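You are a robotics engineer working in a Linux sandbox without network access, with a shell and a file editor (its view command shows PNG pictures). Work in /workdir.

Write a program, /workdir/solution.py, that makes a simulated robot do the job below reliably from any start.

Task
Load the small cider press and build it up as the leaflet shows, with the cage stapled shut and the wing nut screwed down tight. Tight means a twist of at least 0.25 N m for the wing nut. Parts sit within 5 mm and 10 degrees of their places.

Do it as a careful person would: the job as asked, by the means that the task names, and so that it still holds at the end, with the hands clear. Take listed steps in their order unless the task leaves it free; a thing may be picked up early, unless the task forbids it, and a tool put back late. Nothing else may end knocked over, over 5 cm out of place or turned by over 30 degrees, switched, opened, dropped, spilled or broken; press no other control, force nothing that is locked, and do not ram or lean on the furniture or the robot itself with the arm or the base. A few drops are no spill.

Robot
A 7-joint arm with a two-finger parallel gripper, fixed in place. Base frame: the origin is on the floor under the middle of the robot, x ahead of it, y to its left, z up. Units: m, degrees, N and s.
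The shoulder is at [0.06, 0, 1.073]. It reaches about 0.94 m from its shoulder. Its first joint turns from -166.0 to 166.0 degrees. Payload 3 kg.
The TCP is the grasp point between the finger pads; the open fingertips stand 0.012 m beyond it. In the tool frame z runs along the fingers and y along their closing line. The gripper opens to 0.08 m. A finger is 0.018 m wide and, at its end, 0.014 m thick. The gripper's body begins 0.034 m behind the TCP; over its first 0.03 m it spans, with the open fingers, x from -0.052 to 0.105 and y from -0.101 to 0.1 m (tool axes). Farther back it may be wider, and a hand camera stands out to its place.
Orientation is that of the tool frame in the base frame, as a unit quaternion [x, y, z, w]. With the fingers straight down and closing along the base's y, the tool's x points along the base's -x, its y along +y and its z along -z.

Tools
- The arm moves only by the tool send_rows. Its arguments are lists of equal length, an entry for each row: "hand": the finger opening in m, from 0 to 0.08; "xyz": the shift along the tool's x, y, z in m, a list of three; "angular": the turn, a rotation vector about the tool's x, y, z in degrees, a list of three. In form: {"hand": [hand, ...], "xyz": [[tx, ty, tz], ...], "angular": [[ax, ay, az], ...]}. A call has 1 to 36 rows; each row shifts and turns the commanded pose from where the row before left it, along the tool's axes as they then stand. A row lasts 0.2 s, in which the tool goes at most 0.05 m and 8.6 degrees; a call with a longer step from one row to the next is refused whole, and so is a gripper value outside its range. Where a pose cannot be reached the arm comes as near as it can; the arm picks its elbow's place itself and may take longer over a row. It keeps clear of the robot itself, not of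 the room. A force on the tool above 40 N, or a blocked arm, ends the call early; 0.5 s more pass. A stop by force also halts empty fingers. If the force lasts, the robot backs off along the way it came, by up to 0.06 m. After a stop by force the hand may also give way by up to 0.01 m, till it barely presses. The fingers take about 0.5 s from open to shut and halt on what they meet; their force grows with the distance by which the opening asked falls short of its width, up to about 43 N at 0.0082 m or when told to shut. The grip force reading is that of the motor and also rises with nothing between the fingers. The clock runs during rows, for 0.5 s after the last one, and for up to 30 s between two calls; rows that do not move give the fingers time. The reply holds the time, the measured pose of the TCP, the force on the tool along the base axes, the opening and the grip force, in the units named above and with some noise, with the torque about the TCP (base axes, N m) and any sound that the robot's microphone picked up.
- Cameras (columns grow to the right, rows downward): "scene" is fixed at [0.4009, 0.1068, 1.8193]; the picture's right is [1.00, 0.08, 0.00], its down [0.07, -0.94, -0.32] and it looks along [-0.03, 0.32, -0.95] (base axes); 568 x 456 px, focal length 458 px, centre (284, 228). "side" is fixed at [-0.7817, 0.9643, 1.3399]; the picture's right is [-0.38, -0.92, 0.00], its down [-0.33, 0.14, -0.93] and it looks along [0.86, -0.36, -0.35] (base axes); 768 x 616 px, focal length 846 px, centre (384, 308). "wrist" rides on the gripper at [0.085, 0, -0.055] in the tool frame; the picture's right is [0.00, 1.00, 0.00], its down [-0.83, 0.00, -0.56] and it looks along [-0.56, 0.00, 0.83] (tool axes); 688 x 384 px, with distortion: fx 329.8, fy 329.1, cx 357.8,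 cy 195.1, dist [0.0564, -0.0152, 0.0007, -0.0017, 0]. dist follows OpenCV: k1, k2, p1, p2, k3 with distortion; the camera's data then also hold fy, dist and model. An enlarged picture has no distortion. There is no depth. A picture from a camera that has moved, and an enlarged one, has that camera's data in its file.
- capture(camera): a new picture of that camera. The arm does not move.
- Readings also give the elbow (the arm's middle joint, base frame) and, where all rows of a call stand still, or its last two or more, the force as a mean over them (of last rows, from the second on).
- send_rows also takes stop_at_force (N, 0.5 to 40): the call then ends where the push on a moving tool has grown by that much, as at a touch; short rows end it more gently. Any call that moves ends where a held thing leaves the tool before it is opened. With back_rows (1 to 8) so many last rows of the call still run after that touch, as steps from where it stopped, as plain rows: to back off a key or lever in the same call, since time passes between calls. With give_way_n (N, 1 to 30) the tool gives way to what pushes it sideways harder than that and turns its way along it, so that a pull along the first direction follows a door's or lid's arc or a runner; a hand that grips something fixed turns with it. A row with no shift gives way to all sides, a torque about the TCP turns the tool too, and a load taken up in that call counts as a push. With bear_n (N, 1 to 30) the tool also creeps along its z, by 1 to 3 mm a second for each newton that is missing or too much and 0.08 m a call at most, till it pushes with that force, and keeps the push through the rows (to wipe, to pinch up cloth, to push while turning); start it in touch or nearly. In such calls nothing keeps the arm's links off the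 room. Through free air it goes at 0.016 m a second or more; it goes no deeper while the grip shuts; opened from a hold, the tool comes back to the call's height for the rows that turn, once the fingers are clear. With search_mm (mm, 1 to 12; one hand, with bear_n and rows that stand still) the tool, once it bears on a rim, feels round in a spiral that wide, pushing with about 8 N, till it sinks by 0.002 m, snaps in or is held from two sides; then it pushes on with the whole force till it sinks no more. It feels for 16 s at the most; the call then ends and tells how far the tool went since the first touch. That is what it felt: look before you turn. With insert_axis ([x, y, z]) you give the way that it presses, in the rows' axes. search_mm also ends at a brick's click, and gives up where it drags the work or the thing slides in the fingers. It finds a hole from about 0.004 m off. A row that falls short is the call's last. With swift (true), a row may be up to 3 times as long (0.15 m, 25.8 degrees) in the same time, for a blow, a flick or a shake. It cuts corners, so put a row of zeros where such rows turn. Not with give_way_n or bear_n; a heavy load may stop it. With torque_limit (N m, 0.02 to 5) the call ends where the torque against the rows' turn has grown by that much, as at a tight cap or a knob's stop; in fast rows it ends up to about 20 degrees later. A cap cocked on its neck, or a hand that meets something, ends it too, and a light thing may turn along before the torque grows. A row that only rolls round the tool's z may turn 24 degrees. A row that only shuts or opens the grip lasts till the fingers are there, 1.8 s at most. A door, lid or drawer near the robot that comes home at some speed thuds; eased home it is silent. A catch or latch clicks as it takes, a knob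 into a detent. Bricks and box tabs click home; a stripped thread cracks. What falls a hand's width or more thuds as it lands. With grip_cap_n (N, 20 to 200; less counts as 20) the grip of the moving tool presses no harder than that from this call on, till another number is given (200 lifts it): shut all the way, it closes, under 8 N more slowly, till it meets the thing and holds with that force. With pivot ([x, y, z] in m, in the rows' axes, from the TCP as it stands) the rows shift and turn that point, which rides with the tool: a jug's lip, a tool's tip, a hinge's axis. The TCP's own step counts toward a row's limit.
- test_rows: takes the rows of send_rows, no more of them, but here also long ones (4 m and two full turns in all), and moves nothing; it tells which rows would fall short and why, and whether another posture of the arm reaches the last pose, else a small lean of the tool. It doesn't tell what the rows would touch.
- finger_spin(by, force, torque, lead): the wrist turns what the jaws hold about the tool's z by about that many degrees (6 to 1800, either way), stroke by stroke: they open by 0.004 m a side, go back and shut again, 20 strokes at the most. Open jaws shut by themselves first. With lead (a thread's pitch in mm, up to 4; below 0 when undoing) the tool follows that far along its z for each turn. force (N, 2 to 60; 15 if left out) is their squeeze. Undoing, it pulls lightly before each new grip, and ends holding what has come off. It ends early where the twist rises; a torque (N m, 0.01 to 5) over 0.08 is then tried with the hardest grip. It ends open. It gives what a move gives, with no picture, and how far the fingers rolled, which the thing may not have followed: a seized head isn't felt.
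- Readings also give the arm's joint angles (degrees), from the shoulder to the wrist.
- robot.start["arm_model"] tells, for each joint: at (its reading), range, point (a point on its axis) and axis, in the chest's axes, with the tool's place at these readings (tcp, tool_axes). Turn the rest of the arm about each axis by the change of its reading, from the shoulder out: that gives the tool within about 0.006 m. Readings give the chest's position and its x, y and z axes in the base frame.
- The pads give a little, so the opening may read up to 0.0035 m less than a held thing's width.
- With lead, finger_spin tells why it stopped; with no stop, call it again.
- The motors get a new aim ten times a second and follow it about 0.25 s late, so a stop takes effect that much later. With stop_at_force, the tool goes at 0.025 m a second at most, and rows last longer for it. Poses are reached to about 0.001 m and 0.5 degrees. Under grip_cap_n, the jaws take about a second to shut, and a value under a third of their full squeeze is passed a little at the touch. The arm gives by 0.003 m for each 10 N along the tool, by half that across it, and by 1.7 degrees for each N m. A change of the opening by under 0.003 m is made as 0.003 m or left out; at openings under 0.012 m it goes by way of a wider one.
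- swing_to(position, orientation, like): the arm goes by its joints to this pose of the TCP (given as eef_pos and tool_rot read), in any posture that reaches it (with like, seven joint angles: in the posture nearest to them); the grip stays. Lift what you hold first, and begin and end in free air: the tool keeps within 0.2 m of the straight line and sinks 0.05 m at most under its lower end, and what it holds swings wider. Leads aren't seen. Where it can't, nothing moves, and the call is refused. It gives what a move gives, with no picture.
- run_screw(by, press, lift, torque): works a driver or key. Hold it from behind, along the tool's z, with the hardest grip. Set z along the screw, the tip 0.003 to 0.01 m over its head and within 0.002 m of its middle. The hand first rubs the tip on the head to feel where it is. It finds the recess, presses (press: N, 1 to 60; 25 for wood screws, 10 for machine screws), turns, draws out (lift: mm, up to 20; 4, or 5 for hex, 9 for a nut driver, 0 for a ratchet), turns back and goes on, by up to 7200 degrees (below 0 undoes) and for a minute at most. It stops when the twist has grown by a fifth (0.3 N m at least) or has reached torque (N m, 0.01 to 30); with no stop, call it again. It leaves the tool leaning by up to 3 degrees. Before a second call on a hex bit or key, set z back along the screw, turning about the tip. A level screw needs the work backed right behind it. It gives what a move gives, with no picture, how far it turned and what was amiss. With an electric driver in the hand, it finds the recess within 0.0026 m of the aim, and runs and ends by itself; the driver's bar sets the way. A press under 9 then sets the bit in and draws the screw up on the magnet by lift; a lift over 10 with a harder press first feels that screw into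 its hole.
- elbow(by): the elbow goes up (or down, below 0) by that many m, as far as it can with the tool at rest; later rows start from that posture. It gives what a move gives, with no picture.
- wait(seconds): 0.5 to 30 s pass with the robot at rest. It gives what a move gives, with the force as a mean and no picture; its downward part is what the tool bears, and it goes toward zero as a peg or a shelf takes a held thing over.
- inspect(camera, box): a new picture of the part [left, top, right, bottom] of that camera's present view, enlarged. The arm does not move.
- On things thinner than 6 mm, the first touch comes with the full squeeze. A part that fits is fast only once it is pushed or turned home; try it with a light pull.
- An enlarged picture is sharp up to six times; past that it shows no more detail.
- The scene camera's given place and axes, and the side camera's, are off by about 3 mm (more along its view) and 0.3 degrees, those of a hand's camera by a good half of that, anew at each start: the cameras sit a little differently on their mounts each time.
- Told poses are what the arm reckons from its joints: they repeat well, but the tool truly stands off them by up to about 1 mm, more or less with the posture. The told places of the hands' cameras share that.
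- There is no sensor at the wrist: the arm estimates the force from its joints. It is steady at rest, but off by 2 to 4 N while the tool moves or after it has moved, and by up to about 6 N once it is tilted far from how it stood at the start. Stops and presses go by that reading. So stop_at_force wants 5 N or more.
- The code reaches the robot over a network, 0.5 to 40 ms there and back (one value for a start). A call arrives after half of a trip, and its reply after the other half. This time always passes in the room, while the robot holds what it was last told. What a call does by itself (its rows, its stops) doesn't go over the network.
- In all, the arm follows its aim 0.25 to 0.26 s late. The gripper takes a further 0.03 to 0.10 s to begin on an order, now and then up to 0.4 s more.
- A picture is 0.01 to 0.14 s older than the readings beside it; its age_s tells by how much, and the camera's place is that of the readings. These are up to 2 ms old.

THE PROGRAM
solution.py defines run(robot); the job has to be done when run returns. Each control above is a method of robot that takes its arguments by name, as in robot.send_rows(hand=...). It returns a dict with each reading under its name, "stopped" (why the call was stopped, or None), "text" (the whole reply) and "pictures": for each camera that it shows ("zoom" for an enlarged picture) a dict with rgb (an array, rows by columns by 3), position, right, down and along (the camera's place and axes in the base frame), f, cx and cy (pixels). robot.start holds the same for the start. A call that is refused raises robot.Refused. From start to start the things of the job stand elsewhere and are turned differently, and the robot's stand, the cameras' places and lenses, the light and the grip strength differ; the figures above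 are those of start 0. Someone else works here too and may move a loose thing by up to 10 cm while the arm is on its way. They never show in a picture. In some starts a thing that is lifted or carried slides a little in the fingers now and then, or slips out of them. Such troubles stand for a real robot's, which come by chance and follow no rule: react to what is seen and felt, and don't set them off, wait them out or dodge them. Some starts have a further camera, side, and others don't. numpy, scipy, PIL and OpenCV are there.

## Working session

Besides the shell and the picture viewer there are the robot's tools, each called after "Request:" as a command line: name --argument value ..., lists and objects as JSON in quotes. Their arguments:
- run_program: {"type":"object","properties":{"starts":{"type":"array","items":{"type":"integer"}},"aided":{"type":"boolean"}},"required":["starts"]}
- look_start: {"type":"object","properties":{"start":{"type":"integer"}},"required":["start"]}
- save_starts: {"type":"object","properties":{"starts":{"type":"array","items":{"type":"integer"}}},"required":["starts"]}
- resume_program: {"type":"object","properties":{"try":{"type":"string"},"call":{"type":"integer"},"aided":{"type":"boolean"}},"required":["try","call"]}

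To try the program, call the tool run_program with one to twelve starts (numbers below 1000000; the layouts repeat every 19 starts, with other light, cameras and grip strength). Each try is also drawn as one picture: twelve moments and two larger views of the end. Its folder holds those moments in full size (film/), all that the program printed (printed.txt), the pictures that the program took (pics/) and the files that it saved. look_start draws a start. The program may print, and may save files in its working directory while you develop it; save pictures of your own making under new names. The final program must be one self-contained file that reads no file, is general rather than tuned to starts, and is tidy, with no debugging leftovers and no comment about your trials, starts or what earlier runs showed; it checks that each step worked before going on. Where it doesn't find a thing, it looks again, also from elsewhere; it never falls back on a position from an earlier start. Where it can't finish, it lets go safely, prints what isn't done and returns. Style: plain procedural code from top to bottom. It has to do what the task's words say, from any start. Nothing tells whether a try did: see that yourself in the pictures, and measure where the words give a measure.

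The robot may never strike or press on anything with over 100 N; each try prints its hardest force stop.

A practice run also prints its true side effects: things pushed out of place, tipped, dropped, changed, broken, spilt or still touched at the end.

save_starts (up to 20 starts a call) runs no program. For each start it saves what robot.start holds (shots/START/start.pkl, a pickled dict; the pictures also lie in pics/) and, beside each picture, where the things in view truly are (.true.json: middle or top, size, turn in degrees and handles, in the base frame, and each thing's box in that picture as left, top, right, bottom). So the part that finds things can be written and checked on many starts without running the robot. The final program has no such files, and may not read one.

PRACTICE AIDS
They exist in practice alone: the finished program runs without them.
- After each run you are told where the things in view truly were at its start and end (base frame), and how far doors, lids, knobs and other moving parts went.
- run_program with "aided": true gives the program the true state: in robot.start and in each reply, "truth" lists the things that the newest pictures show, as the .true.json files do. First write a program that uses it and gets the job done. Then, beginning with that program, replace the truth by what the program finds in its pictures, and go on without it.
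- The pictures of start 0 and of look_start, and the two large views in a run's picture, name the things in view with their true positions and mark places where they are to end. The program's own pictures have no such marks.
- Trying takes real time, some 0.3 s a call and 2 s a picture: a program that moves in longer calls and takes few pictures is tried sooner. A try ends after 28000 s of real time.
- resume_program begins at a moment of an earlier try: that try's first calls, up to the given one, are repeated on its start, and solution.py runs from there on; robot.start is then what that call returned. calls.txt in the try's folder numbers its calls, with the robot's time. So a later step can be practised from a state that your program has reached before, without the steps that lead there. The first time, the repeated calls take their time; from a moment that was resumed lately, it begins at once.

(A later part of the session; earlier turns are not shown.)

Request:
run_program --starts '[111,112,113,114,115,116,117,118,119,120,121,122]'

```text
start 111: the program ran to its end; ended at 684 s after 449 calls; force stops 0; side effects: none; picture: runs/073_start111/film.png
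truly, at the start (base frame, m): pulp bundle middle [0.198, 0.59, 0.771], turned 139.0 degrees; cage half middle [0.524, 0.667, 0.786], turned 146.0 degrees; cage staple middle [0.161, 0.693, 0.767], turned -42.0 degrees; half-moon board middle [0.343, 0.77, 0.758], turned -78.0 degrees; press block middle [0.152, 0.832, 0.75], turned -77.0 degrees; pulp bundle middle [0.389, 0.389, 0.771], turned -30.0 degrees; cage half middle [0.738, 0.444, 0.786], turned 95.0 degrees; cage staple middle [0.199, 0.734, 0.767], turned -42.0 degrees; half-moon board middle [0.634, 0.35, 0.758], turned -37.0 degrees; press block middle [0.79, 0.24, 0.75], turned -20.0 degrees; pressure plate middle [0.547, 0.214, 0.75], turned -73.0 degrees; wing nut middle [0.701, 0.219, 0.755], turned -45.0 degrees
truly, at the end (base frame, m): pulp bundle middle [0.473, 0.473, 0.815], turned 135.0 degrees; cage half middle [0.52, 0.52, 0.83], turned -44.0 degrees; cage staple middle [0.441, 0.548, 0.871], turned -45.0 degrees; half-moon board middle [0.473, 0.473, 0.864], turned 135.0 degrees; press block middle [0.508, 0.483, 0.888], turned -45.0 degrees; pulp bundle middle [0.517, 0.516, 0.815], turned -43.0 degrees; cage half middle [0.471, 0.47, 0.83], turned 135.0 degrees; cage staple middle [0.55, 0.441, 0.871], turned -46.0 degrees; half-moon board middle [0.518, 0.518, 0.864], turned -45.0 degrees; press block middle [0.482, 0.51, 0.888], turned -45.0 degrees; pressure plate middle [0.495, 0.496, 0.908], turned -58.0 degrees; wing nut middle [0.495, 0.495, 0.934], turned -59.0 degrees; leaflet middle [0.672, 0.805, 0.873], turned -40.0 degrees
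The press is built up and the wing nut is tight.

start 112: the program ran to its end; ended at 625 s after 407 calls; force stops 0; side effects: none; picture: runs/073_start112/film.png
truly, at the start (base frame, m): pulp bundle middle [0.339, 0.514, 0.771], turned -75.0 degrees; cage half middle [0.507, 0.628, 0.786], turned 79.0 degrees; cage staple middle [0.286, 0.661, 0.767], turned -28.0 degrees; half-moon board middle [0.157, 0.747, 0.758], turned 71.0 degrees; press block middle [0.212, 0.609, 0.75], turned 37.0 degrees; pulp bundle middle [0.691, 0.255, 0.771], turned -50.0 degrees; cage half middle [0.897, 0.277, 0.786], turned 36.0 degrees; cage staple middle [0.312, 0.711, 0.767], turned -28.0 degrees; half-moon board middle [0.415, 0.353, 0.758], turned 144.0 degrees; press block middle [0.544, 0.326, 0.75], turned 30.0 degrees; pressure plate middle [0.61, 0.177, 0.75], turned -103.0 degrees; wing nut middle [0.687, 0.431, 0.755], turned 9.0 degrees
truly, at the end (base frame, m): pulp bundle middle [0.507, 0.437, 0.815], turned 134.0 degrees; cage half middle [0.505, 0.436, 0.83], turned 135.0 degrees; cage staple middle [0.583, 0.406, 0.871], turned -45.0 degrees; half-moon board middle [0.552, 0.483, 0.864], turned -45.0 degrees; press block middle [0.544, 0.448, 0.888], turned -43.0 degrees; pulp bundle middle [0.552, 0.481, 0.815], turned -45.0 degrees; cage half middle [0.554, 0.485, 0.83], turned -46.0 degrees; cage staple middle [0.476, 0.515, 0.871], turned -43.0 degrees; half-moon board middle [0.508, 0.438, 0.864], turned 135.0 degrees; press block middle [0.517, 0.475, 0.888], turned 136.0 degrees; pressure plate middle [0.53, 0.46, 0.908], turned -94.0 degrees; wing nut middle [0.53, 0.46, 0.934], turned -1.0 degrees; leaflet middle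 [0.765, 0.713, 0.873], turned -41.0 degrees; staple block middle [0.299, 0.686, 0.753], turned -28.0 degrees
The press is built up and the wing nut is tight.

start 113: the program ran to its end; ended at 622 s after 402 calls; force stops 0; side effects: none; picture: runs/073_start113/film.png
truly, at the start (base frame, m): pulp bundle middle [0.266, 0.686, 0.771], turned 64.0 degrees; cage half middle [0.484, 0.685, 0.786], turned -100.0 degrees; cage staple middle [0.116, 0.696, 0.767], turned -45.0 degrees; half-moon board middle [0.27, 0.526, 0.758], turned -7.0 degrees; press block middle [0.263, 0.796, 0.75], turned 128.0 degrees; pulp bundle middle [0.45, 0.364, 0.771], turned 98.0 degrees; cage half middle [0.762, 0.349, 0.786], turned -176.0 degrees; cage staple middle [0.155, 0.736, 0.767], turned -45.0 degrees; half-moon board middle [0.564, 0.295, 0.758], turned 50.0 degrees; press block middle [0.37, 0.321, 0.75], turned -150.0 degrees; pressure plate middle [0.704, 0.135, 0.75], turned -47.0 degrees; wing nut middle [0.507, 0.205, 0.755], turned 139.0 degrees
truly, at the end (base frame, m): pulp bundle middle [0.481, 0.552, 0.815], turned -45.0 degrees; cage half middle [0.484, 0.555, 0.83], turned -45.0 degrees; cage staple middle [0.405, 0.584, 0.871], turned -45.0 degrees; half-moon board middle [0.483, 0.553, 0.864], turned -45.0 degrees; press block middle [0.473, 0.517, 0.888], turned 135.0 degrees; pulp bundle middle [0.437, 0.508, 0.815], turned 136.0 degrees; cage half middle [0.434, 0.506, 0.83], turned 135.0 degrees; cage staple middle [0.512, 0.477, 0.871], turned -45.0 degrees; half-moon board middle [0.437, 0.508, 0.864], turned 135.0 degrees; press block middle [0.446, 0.544, 0.888], turned -46.0 degrees; pressure plate middle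 [0.46, 0.53, 0.908], turned -42.0 degrees; wing nut middle [0.46, 0.53, 0.934], turned 119.0 degrees; leaflet middle [0.681, 0.806, 0.873], turned -42.0 degrees
The press is built up and the wing nut is tight.

start 114: the program ran to its end; ended at 732 s after 462 calls; force stops 0; side effects: none; picture: runs/073_start114/film.png
truly, at the start (base frame, m): pulp bundle middle [0.225, 0.496, 0.771], turned 134.0 degrees; cage half middle [0.272, 0.8, 0.786], turned 117.0 degrees; cage staple middle [0.041, 0.727, 0.767], turned -15.0 degrees; half-moon board middle [0.25, 0.625, 0.758], turned -130.0 degrees; press block middle [0.144, 0.688, 0.75], turned 43.0 degrees; pulp bundle middle [0.568, 0.146, 0.771], turned -121.0 degrees; cage half middle [0.497, 0.56, 0.786], turned 47.0 degrees; cage staple middle [0.056, 0.781, 0.767], turned -15.0 degrees; half-moon board middle [0.5, 0.422, 0.758], turned -133.0 degrees; press block middle [0.463, 0.234, 0.75], turned 111.0 degrees; pressure plate middle [0.649, 0.433, 0.75], turned 67.0 degrees; wing nut middle [0.601, 0.273, 0.755], turned -73.0 degrees
truly, at the end (base frame, m): pulp bundle middle [0.331, 0.544, 0.815], turned 135.0 degrees; cage half middle [0.329, 0.541, 0.83], turned 136.0 degrees; cage staple middle [0.409, 0.513, 0.871], turned -47.0 degrees; half-moon board middle [0.376, 0.589, 0.864], turned -45.0 degrees; press block middle [0.34, 0.581, 0.888], turned -43.0 degrees; pulp bundle middle [0.374, 0.589, 0.815], turned -45.0 degrees; cage half middle [0.378, 0.591, 0.83], turned -44.0 degrees; cage staple middle [0.3, 0.618, 0.871], turned -47.0 degrees; half-moon board middle [0.332, 0.543, 0.864], turned 135.0 degrees; press block middle [0.368, 0.555, 0.888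], turned 136.0 degrees; pressure plate middle [0.354, 0.566, 0.908], turned 79.0 degrees; wing nut middle [0.353, 0.566, 0.934], turned -25.0 degrees; leaflet middle [0.597, 0.786, 0.873], turned -53.0 degrees
The press is built up and the wing nut is tight.

start 115: the program ran to its end; ended at 952 s after 321 calls; force stops 1, the hardest at 40 N; side effects: tp board1 on the floor; picture: runs/073_start115/film.png
truly, at the start (base frame, m): pulp bundle middle [0.225, 0.404, 0.771], turned -103.0 degrees; cage half middle [0.422, 0.578, 0.786], turned -115.0 degrees; cage staple middle [0.242, 0.671, 0.767], turned -34.0 degrees; half-moon board middle [0.19, 0.557, 0.758], turned 147.0 degrees; press block middle [0.024, 0.582, 0.75], turned -25.0 degrees; pulp bundle middle [0.622, 0.013, 0.771], turned 94.0 degrees; cage half middle [0.638, 0.357, 0.786], turned 105.0 degrees; cage staple middle [0.273, 0.717, 0.767], turned -34.0 degrees; half-moon board middle [0.383, 0.268, 0.758], turned 79.0 degrees; press block middle [0.818, 0.197, 0.75], turned 74.0 degrees; pressure plate middle [0.438, 0.121, 0.75], turned 20.0 degrees; wing nut middle [0.546, 0.167, 0.755], turned 75.0 degrees; staple block middle [0.258, 0.694, 0.753], turned -34.0 degrees
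truly, at the end (base frame, m): pulp bundle middle [0.445, 0.446, 0.815], turned -46.0 degrees; cage half middle [0.448, 0.448, 0.83], turned -45.0 degrees; cage staple middle [0.371, 0.477, 0.871], turned -42.0 degrees; half-moon board middle [0.403, 0.401, 0.864], turned 135.0 degrees; press block middle [0.024, 0.582, 0.75], turned -25.0 degrees; pulp bundle middle [0.403, 0.402, 0.815], turned 136.0 degrees; cage half middle [0.399, 0.399, 0.83], turned 135.0 degrees; cage staple middle [0.477, 0.37, 0.871], turned -44.0 degrees; half-moon board middle [0.527, -0.044, 0.018], turned -3.0 degrees; press block middle [0.818, 0.197, 0.75], turned 74.0 degrees; pressure plate middle [0.438, 0.121, 0.75], turned 20.0 degrees; wing nut middle [0.546, 0.167, 0.755], turned 75.0 degrees; staple block middle [0.258, 0.694, 0.753], turned -34.0 degrees
Not done: a board is not to be found. Still to be fitted: board, block, plate, nut.

start 116: the program ran to its end; ended at 651 s after 406 calls; force stops 0; side effects: none; picture: runs/073_start116/film.png
truly, at the start (base frame, m): pulp bundle middle [0.92, 0.022, 0.771], turned -30.0 degrees; cage half middle [0.729, -0.381, 0.786], turned -39.0 degrees; cage staple middle [0.847, -0.078, 0.767], turned -136.0 degrees; half-moon board middle [0.691, -0.155, 0.758], turned -2.0 degrees; press block middle [0.755, -0.026, 0.75], turned 40.0 degrees; pulp bundle middle [0.338, -0.57, 0.771], turned 134.0 degrees; cage half middle [0.565, -0.533, 0.786], turned -31.0 degrees; cage staple middle [0.886, -0.118, 0.767], turned -136.0 degrees; half-moon board middle [0.414, -0.446, 0.758], turned -4.0 degrees; press block middle [0.428, -0.205, 0.75], turned 117.0 degrees; pressure plate middle [0.207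, -0.603, 0.75], turned 154.0 degrees; wing nut middle [0.395, -0.317, 0.755], turned -174.0 degrees
truly, at the end (base frame, m): pulp bundle middle [0.588, -0.376, 0.815], turned -134.0 degrees; cage half middle [0.591, -0.379, 0.83], turned -135.0 degrees; cage staple middle [0.513, -0.408, 0.871], turned -135.0 degrees; half-moon board middle [0.59, -0.377, 0.864], turned -135.0 degrees; press block middle [0.553, -0.368, 0.888], turned 45.0 degrees; pulp bundle middle [0.544, -0.332, 0.815], turned 45.0 degrees; cage half middle [0.542, -0.329, 0.83], turned 45.0 degrees; cage staple middle [0.621, -0.3, 0.871], turned 46.0 degrees; half-moon board middle [0.545, -0.332, 0.864], turned 45.0 degrees; press block middle [0.581, -0.34, 0.888], turned 46.0 degrees; pressure plate middle [0.566, -0.354, 0.908], turned 168.0 degrees; wing nut middle [0.566, -0.354, 0.934], turned 175.0 degrees; leaflet middle [0.79, -0.642, 0.873], turned -134.0 degrees
The press is built up and the wing nut is tight.

start 117: the program ran to its end; ended at 411 s after 227 calls; force stops 0; side effects: none; picture: runs/073_start117/film.png
truly, at the start (base frame, m): pulp bundle middle [0.399, 0.218, 0.771], turned -14.0 degrees; cage half middle [0.47, 0.591, 0.786], turned 173.0 degrees; cage staple middle [0.22, 0.505, 0.767], turned -32.0 degrees; half-moon board middle [0.354, 0.74, 0.758], turned -59.0 degrees; press block middle [0.116, 0.565, 0.75], turned 39.0 degrees; pulp bundle middle [0.607, 0.145, 0.771], turned -115.0 degrees; cage half middle [0.762, 0.28, 0.786], turned -123.0 degrees; cage staple middle [0.25, 0.552, 0.767], turned -32.0 degrees; half-moon board middle [0.627, 0.447, 0.758], turned -2.0 degrees; press block middle [0.57,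 0.275, 0.75], turned -169.0 degrees; pressure plate middle [0.794, 0.136, 0.75], turned 83.0 degrees; wing nut middle [0.66, 0.049, 0.755], turned -6.0 degrees; staple block middle [0.235, 0.529, 0.753], turned -32.0 degrees
truly, at the end (base frame, m): pulp bundle middle [0.481, 0.411, 0.815], turned -45.0 degrees; cage half middle [0.435, 0.366, 0.83], turned 135.0 degrees; cage staple middle [0.407, 0.443, 0.871], turned -46.0 degrees; half-moon board middle [0.481, 0.411, 0.864], turned -45.0 degrees; press block middle [0.116, 0.565, 0.75], turned 39.0 degrees; pulp bundle middle [0.438, 0.368, 0.815], turned 135.0 degrees; cage half middle [0.484, 0.414, 0.83], turned -45.0 degrees; cage staple middle [0.513, 0.336, 0.871], turned -45.0 degrees; half-moon board middle [0.644, 0.528, 0.753], turned -26.0 degrees; press block middle [0.57, 0.275, 0.75], turned -169.0 degrees; pressure plate middle [0.794, 0.136, 0.75], turned 83.0 degrees; wing nut middle [0.66, 0.049, 0.755], turned -6.0 degrees; leaflet middle [0.752, 0.6, 0.873], turned -44.0 degrees
Not done: no board can be reached. Still to be fitted: board, block, plate, nut.

start 118: the program ran to its end; ended at 605 s after 386 calls; force stops 0; side effects: none; picture: runs/073_start118/film.png
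truly, at the start (base frame, m): pulp bundle middle [0.036, 0.595, 0.771], turned 132.0 degrees; cage half middle [0.337, 0.651, 0.786], turned 148.0 degrees; cage staple middle [0.163, 0.577, 0.767], turned -25.0 degrees; half-moon board middle [0.449, 0.558, 0.758], turned 62.0 degrees; press block middle [0.209, 0.454, 0.75], turned -78.0 degrees; pulp bundle middle [0.328, 0.292, 0.771], turned 115.0 degrees; cage half middle [0.596, 0.353, 0.786], turned 127.0 degrees; cage staple middle [0.187, 0.628, 0.767], turned -25.0 degrees; half-moon board middle [0.639, 0.017, 0.758], turned -154.0 degrees; press block middle [0.481, 0.167, 0.75], turned 177.0 degrees; pressure plate middle [0.748, 0.075, 0.75], turned 44.0 degrees; wing nut middle [0.713, 0.234, 0.755], turned 108.0 degrees; staple block middle [0.175, 0.602, 0.753], turned -25.0 degrees
truly, at the end (base frame, m): pulp bundle middle [0.402, 0.402, 0.815], turned 136.0 degrees; cage half middle [0.401, 0.4, 0.83], turned 135.0 degrees; cage staple middle [0.371, 0.478, 0.871], turned -46.0 degrees; half-moon board middle [0.448, 0.446, 0.864], turned -46.0 degrees; press block middle [0.414, 0.439, 0.888], turned -45.0 degrees; pulp bundle middle [0.446, 0.447, 0.815], turned -45.0 degrees; cage half middle [0.45, 0.45, 0.83], turned -45.0 degrees; cage staple middle [0.48, 0.371, 0.871], turned -45.0 degrees; half-moon board middle [0.403, 0.402, 0.864], turned 135.0 degrees; press block middle [0.44, 0.412, 0.888], turned 135.0 degrees; pressure plate middle [0.425, 0.425, 0.908], turned 49.0 degrees; wing nut middle [0.424, 0.424, 0.934], turned 123.0 degrees; leaflet middle [0.624, 0.7, 0.873], turned -44.0 degrees; staple block middle [0.175, 0.602, 0.753], turned -25.0 degrees
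The press is built up and the wing nut is tight.

start 119: the program ran to its end; ended at 663 s after 442 calls; force stops 0; side effects: none; picture: runs/073_start119/film.png
truly, at the start (base frame, m): pulp bundle middle [0.146, 0.365, 0.771], turned 172.0 degrees; cage half middle [0.075, 0.587, 0.786], turned 30.0 degrees; cage staple middle [-0.133, 0.478, 0.767], turned 2.0 degrees; half-moon board middle [0.252, 0.677, 0.758], turned 32.0 degrees; press block middle [0.021, 0.447, 0.75], turned -140.0 degrees; pulp bundle middle [0.61, 0.338, 0.771], turned 4.0 degrees; cage half middle [0.421, 0.592, 0.786], turned 17.0 degrees; cage staple middle [-0.135, 0.534, 0.767], turned 2.0 degrees; half-moon board middle [0.479, 0.479, 0.758], turned 164.0 degrees; press block middle [0.408, 0.359, 0.75], turned 18.0 degrees; pressure plate middle [0.676, 0.618, 0.75], turned 118.0 degrees; wing nut middle [0.608, 0.471, 0.755], turned -45.0 degrees; staple block middle [-0.134, 0.506, 0.753], turned 2.0 degrees
truly, at the end (base frame, m): pulp bundle middle [0.251, 0.469, 0.815], turned -179.0 degrees; cage half middle [0.251, 0.535, 0.83], turned 0.0 degrees; cage staple middle [0.175, 0.5, 0.871], turned -1.0 degrees; half-moon board middle [0.25, 0.533, 0.864], turned 0.0 degrees; press block middle [0.232, 0.501, 0.888], turned -178.0 degrees; pulp bundle middle [0.25, 0.532, 0.815], turned 0.0 degrees; cage half middle [0.25, 0.465, 0.83], turned -180.0 degrees; cage staple middle [0.327, 0.5, 0.871], turned -1.0 degrees; half-moon board middle [0.251, 0.469, 0.864], turned -180.0 degrees; press block middle [0.27, 0.502, 0.888], turned 2.0 degrees; pressure plate middle [0.25, 0.501, 0.908], turned 152.0 degrees; wing nut middle [0.25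, 0.5, 0.934], turned -14.0 degrees; leaflet middle [0.303, 0.852, 0.873], turned 2.0 degrees
The press is built up and the wing nut is tight.

start 120: the program ran to its end; ended at 804 s after 484 calls; force stops 0; side effects: none; picture: runs/073_start120/film.png
truly, at the start (base frame, m): pulp bundle middle [0.218, 0.456, 0.771], turned 129.0 degrees; cage half middle [0.345, 0.686, 0.786], turned 149.0 degrees; cage staple middle [-0.001, 0.723, 0.767], turned -49.0 degrees; half-moon board middle [0.217, 0.636, 0.758], turned 117.0 degrees; press block middle [0.358, 0.808, 0.75], turned 32.0 degrees; pulp bundle middle [0.43, 0.258, 0.771], turned -36.0 degrees; cage half middle [0.6, 0.467, 0.786], turned 132.0 degrees; cage staple middle [0.041, 0.76, 0.767], turned -49.0 degrees; half-moon board middle [0.481, 0.384, 0.758], turned 15.0 degrees; press block middle [0.675, 0.131, 0.75], turned -145.0 degrees; pressure plate middle [0.539, 0.193, 0.75], turned -136.0 degrees; wing nut middle [0.67, 0.37, 0.755], turned -142.0 degrees
truly, at the end (base frame, m): pulp bundle middle [0.367, 0.508, 0.815], turned 135.0 degrees; cage half middle [0.414, 0.554, 0.83], turned -45.0 degrees; cage staple middle [0.336, 0.582, 0.871], turned -48.0 degrees; half-moon board middle [0.412, 0.551, 0.864], turned -45.0 degrees; press block middle [0.377, 0.544, 0.888], turned -46.0 degrees; pulp bundle middle [0.411, 0.551, 0.815], turned -45.0 degrees; cage half middle [0.364, 0.505, 0.83], turned 135.0 degrees; cage staple middle [0.443, 0.476, 0.871], turned -46.0 degrees; half-moon board middle [0.366, 0.507, 0.864], turned 135.0 degrees; press block middle [0.403, 0.517, 0.888], turned -46.0 degrees; pressure plate middle [0.39, 0.53, 0.908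], turned -133.0 degrees; wing nut middle [0.389, 0.53, 0.934], turned -152.0 degrees; leaflet middle [0.695, 0.725, 0.873], turned -49.0 degrees
The press is built up and the wing nut is tight.

start 121: the program ran to its end; ended at 576 s after 373 calls; force stops 0; side effects: none; picture: runs/073_start121/film.png
truly, at the start (base frame, m): pulp bundle middle [0.293, 0.429, 0.771], turned 150.0 degrees; cage half middle [0.554, 0.575, 0.786], turned -47.0 degrees; cage staple middle [0.284, 0.623, 0.767], turned -10.0 degrees; half-moon board middle [0.189, 0.746, 0.758], turned -117.0 degrees; press block middle [0.082, 0.637, 0.75], turned -128.0 degrees; pulp bundle middle [0.519, 0.189, 0.771], turned 124.0 degrees; cage half middle [0.662, 0.386, 0.786], turned -37.0 degrees; cage staple middle [0.294, 0.678, 0.767], turned -10.0 degrees; half-moon board middle [0.574, 0.307, 0.758], turned -77.0 degrees; press block middle [0.378, 0.309, 0.75], turned 46.0 degrees; pressure plate middle [0.764, 0.18, 0.75], turned 123.0 degrees; wing nut middle [0.689, 0.498, 0.755], turned -24.0 degrees
truly, at the end (base frame, m): pulp bundle middle [0.482, 0.482, 0.815], turned -44.0 degrees; cage half middle [0.485, 0.484, 0.83], turned -45.0 degrees; cage staple middle [0.406, 0.513, 0.871], turned -48.0 degrees; half-moon board middle [0.437, 0.437, 0.864], turned 135.0 degrees; press block middle [0.473, 0.447, 0.888], turned -44.0 degrees; pulp bundle middle [0.438, 0.437, 0.815], turned 136.0 degrees; cage half middle [0.434, 0.435, 0.83], turned 135.0 degrees; cage staple middle [0.513, 0.406, 0.871], turned 131.0 degrees; half-moon board middle [0.482, 0.482, 0.864], turned -45.0 degrees; press block middle [0.446, 0.473, 0.888], turned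 135.0 degrees; pressure plate middle [0.461, 0.46, 0.908], turned 136.0 degrees; wing nut middle [0.46, 0.46, 0.934], turned -33.0 degrees; staple block middle [0.289, 0.651, 0.753], turned -10.0 degrees; leaflet middle [0.72, 0.68, 0.873], turned -49.0 degrees
The press is built up and the wing nut is tight.

start 122: the program ran to its end; ended at 730 s after 452 calls; force stops 0; side effects: none; picture: runs/073_start122/film.png
truly, at the start (base frame, m): pulp bundle middle [0.629, 0.229, 0.771], turned -38.0 degrees; cage half middle [0.852, 0.17, 0.786], turned 34.0 degrees; cage staple middle [0.74, 0.297, 0.767], turned -65.0 degrees; half-moon board middle [0.856, -0.005, 0.758], turned 39.0 degrees; press block middle [0.778, 0.439, 0.75], turned -146.0 degrees; pulp bundle middle [0.547, 0.037, 0.771], turned 107.0 degrees; cage half middle [0.712, -0.402, 0.786], turned -84.0 degrees; cage staple middle [0.791, 0.32, 0.767], turned -65.0 degrees; half-moon board middle [0.919, -0.215, 0.758], turned -171.0 degrees; press block middle [0.671, -0.149, 0.75], turned -84.0 degrees; pressure plate middle [0.565, -0.218, 0.75], turned 153.0 degrees; wing nut middle [0.561, -0.424, 0.755], turned 52.0 degrees
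truly, at the end (base frame, m): pulp bundle middle [0.73, 0.001, 0.815], turned -90.0 degrees; cage half middle [0.666, 0.0, 0.83], turned 91.0 degrees; cage staple middle [0.7, 0.075, 0.871], turned -92.0 degrees; half-moon board middle [0.669, 0.0, 0.864], turned 90.0 degrees; press block middle [0.698, 0.02, 0.888], turned -87.0 degrees; pulp bundle middle [0.669, 0.0, 0.815], turned 90.0 degrees; cage half middle [0.736, -0.001, 0.83], turned -90.0 degrees; cage staple middle [0.702, -0.076, 0.871], turned -93.0 degrees; half-moon board middle [0.733, 0.0, 0.864], turned -90.0 degrees; press block middle [0.702, -0.02, 0.888], turned -90.0 degrees; pressure plate middle [0.701, -0.001, 0.908], turned 141.0 degrees; wing nut middle [0.7, 0.0, 0.934], turned 77.0 degrees; leaflet middle [1.058, 0.058, 0.873], turned -91.0 degrees; staple block middle [0.765, 0.309, 0.753], turned -65.0 degrees
The press is built up and the wing nut is tight.
```

```bash
cd /workdir; cmp solution.py final_c.py; for s in 115 117; do echo == $s; grep -n -i "left the tool\|thud\|stopped\|force" runs/073_start$s/calls.txt | cut -c1-220 | head -40; done; head -5 runs/073_start115/calls.txt | cut -c1-300
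```

```text
== 115
== 117
1 3.8 s send_rows
2 4.7 s swing_to
3 5.8 s swing_to
4 6.8 s swing_to
5 7.8 s swing_to
```

View /workdir/runs/073_start115/film.png

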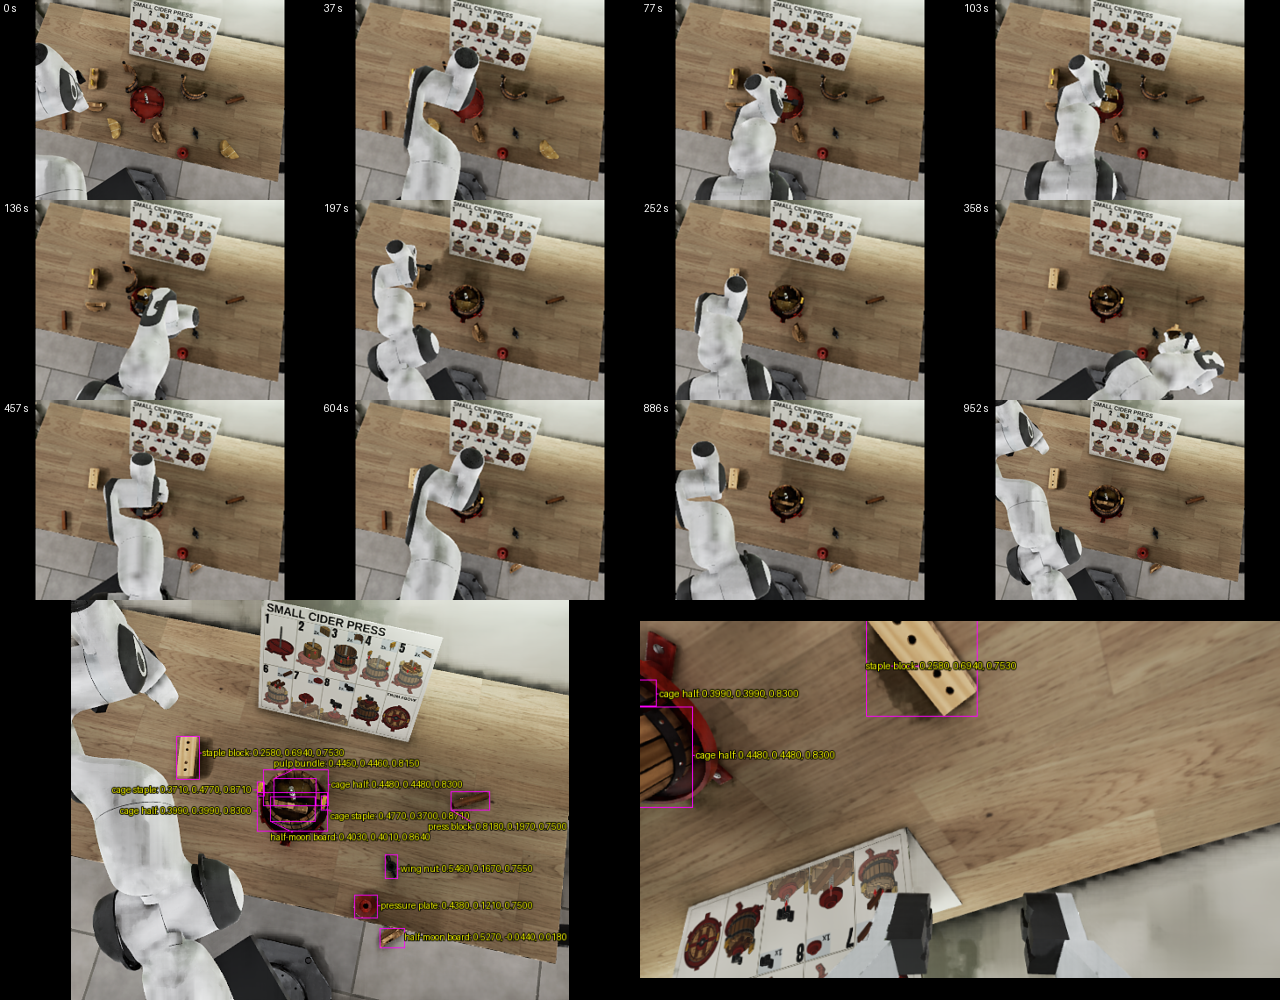

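View /workdir/runs/073_start117/film.png

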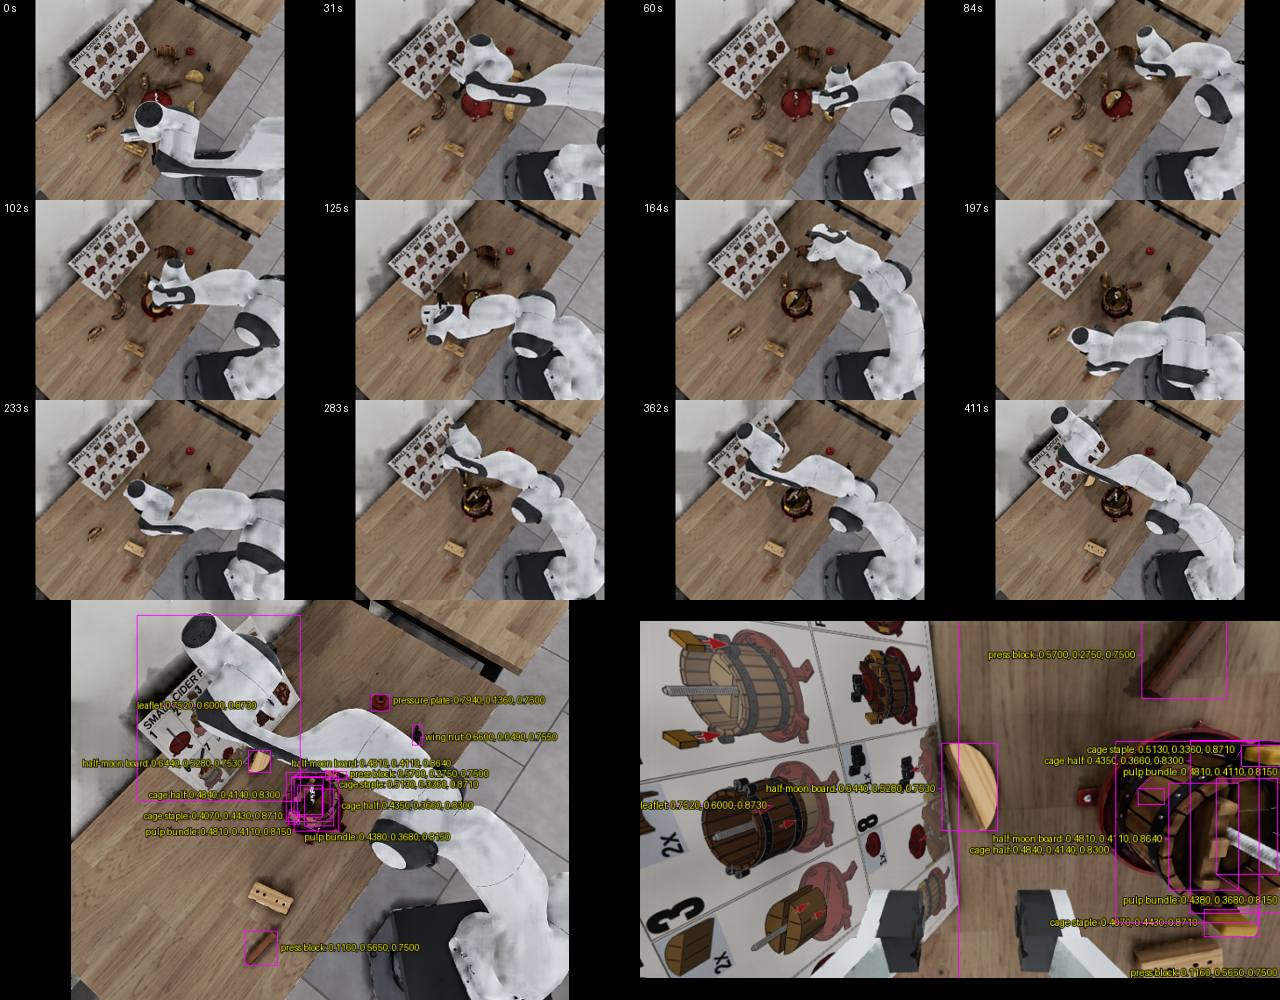

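```bash
cd /workdir; sed -n 170,260p runs/073_start115/calls.txt | awk '{printf "%s | ", $0} END {print ""}' | cut -c1-3000; echo; grep -v "s send_rows$\|s swing_to$\|s capture$\|s inspect$" runs/073_start115/calls.txt | head; echo; ls runs/073_start115 runs/073_start115/film; ls runs/073_start115/pics | wc -l; cat dev/t49.py
```

```text
170 268.9 s send_rows | 171 272.4 s send_rows | 172 274.4 s send_rows | 173 276.0 s send_rows | 174 277.1 s send_rows | 175 277.1 s inspect | 176 283.5 s send_rows | 177 284.4 s send_rows | 178 284.4 s inspect | 179 287.1 s send_rows | 180 287.2 s inspect | 181 289.1 s send_rows | 182 290.1 s send_rows | 183 291.0 s send_rows | 184 292.9 s send_rows | 185 292.9 s inspect | 186 295.3 s send_rows | 187 296.2 s send_rows | 188 297.7 s send_rows | 189 298.5 s send_rows | 190 301.9 s send_rows | 191 301.9 s inspect | 192 314.5 s send_rows | 193 315.4 s swing_to | 194 316.4 s swing_to | 195 316.4 s inspect | 196 319.6 s send_rows | 197 320.7 s send_rows | 198 320.7 s inspect | 199 333.7 s send_rows | 200 333.7 s inspect | 201 344.4 s send_rows | 202 345.3 s send_rows | 203 346.2 s send_rows | 204 347.6 s send_rows | 205 349.9 s send_rows | 206 350.0 s inspect | 207 358.4 s send_rows | 208 360.1 s send_rows | 209 361.1 s swing_to | 210 362.1 s swing_to | 211 363.1 s swing_to | 212 363.1 s inspect | 213 372.2 s send_rows | 214 374.3 s send_rows | 215 375.1 s swing_to | 216 376.1 s swing_to | 217 376.1 s inspect | 218 377.7 s send_rows | 219 378.6 s send_rows | 220 379.9 s send_rows | 221 381.0 s send_rows | 222 381.9 s send_rows | 223 383.9 s send_rows | 224 385.4 s send_rows | 225 386.9 s send_rows | 226 390.6 s send_rows | 227 391.5 s swing_to | 228 391.6 s inspect | 229 404.2 s send_rows | 230 404.2 s inspect | 231 419.4 s send_rows | 232 419.4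 s inspect | 233 433.2 s send_rows | 234 434.2 s swing_to | 235 435.2 s swing_to | 236 436.2 s swing_to | 237 437.3 s swing_to | 238 437.3 s inspect | 239 437.4 s inspect | 240 437.4 s inspect | 241 437.5 s inspect | 242 437.5 s inspect | 243 437.6 s inspect | 244 437.6 s inspect | 245 437.6 s inspect | 246 437.7 s inspect | 247 455.4 s send_rows | 248 457.1 s swing_to | 249 458.2 s swing_to | 250 459.2 s swing_to | 251 460.2 s swing_to | 252 461.2 s swing_to | 253 461.2 s inspect | 254 472.8 s send_rows | 255 472.8 s inspect | 256 484.9 s send_rows | 257 485.0 s inspect | 258 498.0 s send_rows | 259 498.0 s inspect | 260 509.9 s send_rows | 


runs/073_start115:
calls.txt
film
film.png
pics
printed.txt
solution.py

runs/073_start115/film:
00_0s.png
01_37s.png
02_77s.png
03_103s.png
04_136s.png
05_197s.png
06_252s.png
07_358s.png
08_457s.png
09_604s.png
10_886s.png
11_952s.png
210
exec(open('/workdir/dev/load.py').read())
from PIL import Image
def run_views(d):
    calls=[l.split() for l in open(d+'/calls.txt')]
    ins=[int(c[0]) for c in calls if c[3]=='inspect']
    return dict(zip(ins,sorted(glob.glob(d+'/pics/*_zoom.png'))))
def pview(f,width=0.068):
    p=json.load(open(f[:-3]+'json')); p={k:np.array(v) if isinstance(v,list) else v for k,v in p.items()}; p['rgb']=np.array(Image.open(f).convert('RGB'))
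    st=start(0); w=dict(mount_error=dict(wrist=np.eye(4)),width=width); read_arm(w,st); w['width']=width
    w['mount']=inverse(w['tool'])@camera_pose(st['pictures']['wrist'])
    return make_view(w,'wrist',p)
if __name__=='__main__':
    m=run_views('runs/067_start104'); ims=[]
    for c,wd in ((322,.03),(338,.068),(328,.068),(330,.068),(373,.036),(492,.068)):
        v=pview(m[c],wd); out=[]
        for down in [UPRIGHT,(0,0,1)]+DOWNS['nut']:
            e,p=search(v,'nut',np.array([.84,.2,.74]),.15,[],[down]); out.append((e,p))
        print(c,[round(e,2) for e,p in out], [np.round(apply(p,SHAPES['nut']['middle']),3) for e,p in out[:2] if p is not None])
        for e,p in out[:2]:
            if p is not None:
                im=draw(v,[(SHAPES['nut'],p)],k=2); x,y=(project(v,apply(p,SHAPES['nut']['middle']))*2).astype(int)
                ims.append(im[max(0,y-130):y+130,max(0,x-200):x+200])
    save('a.png',ims,4)
```

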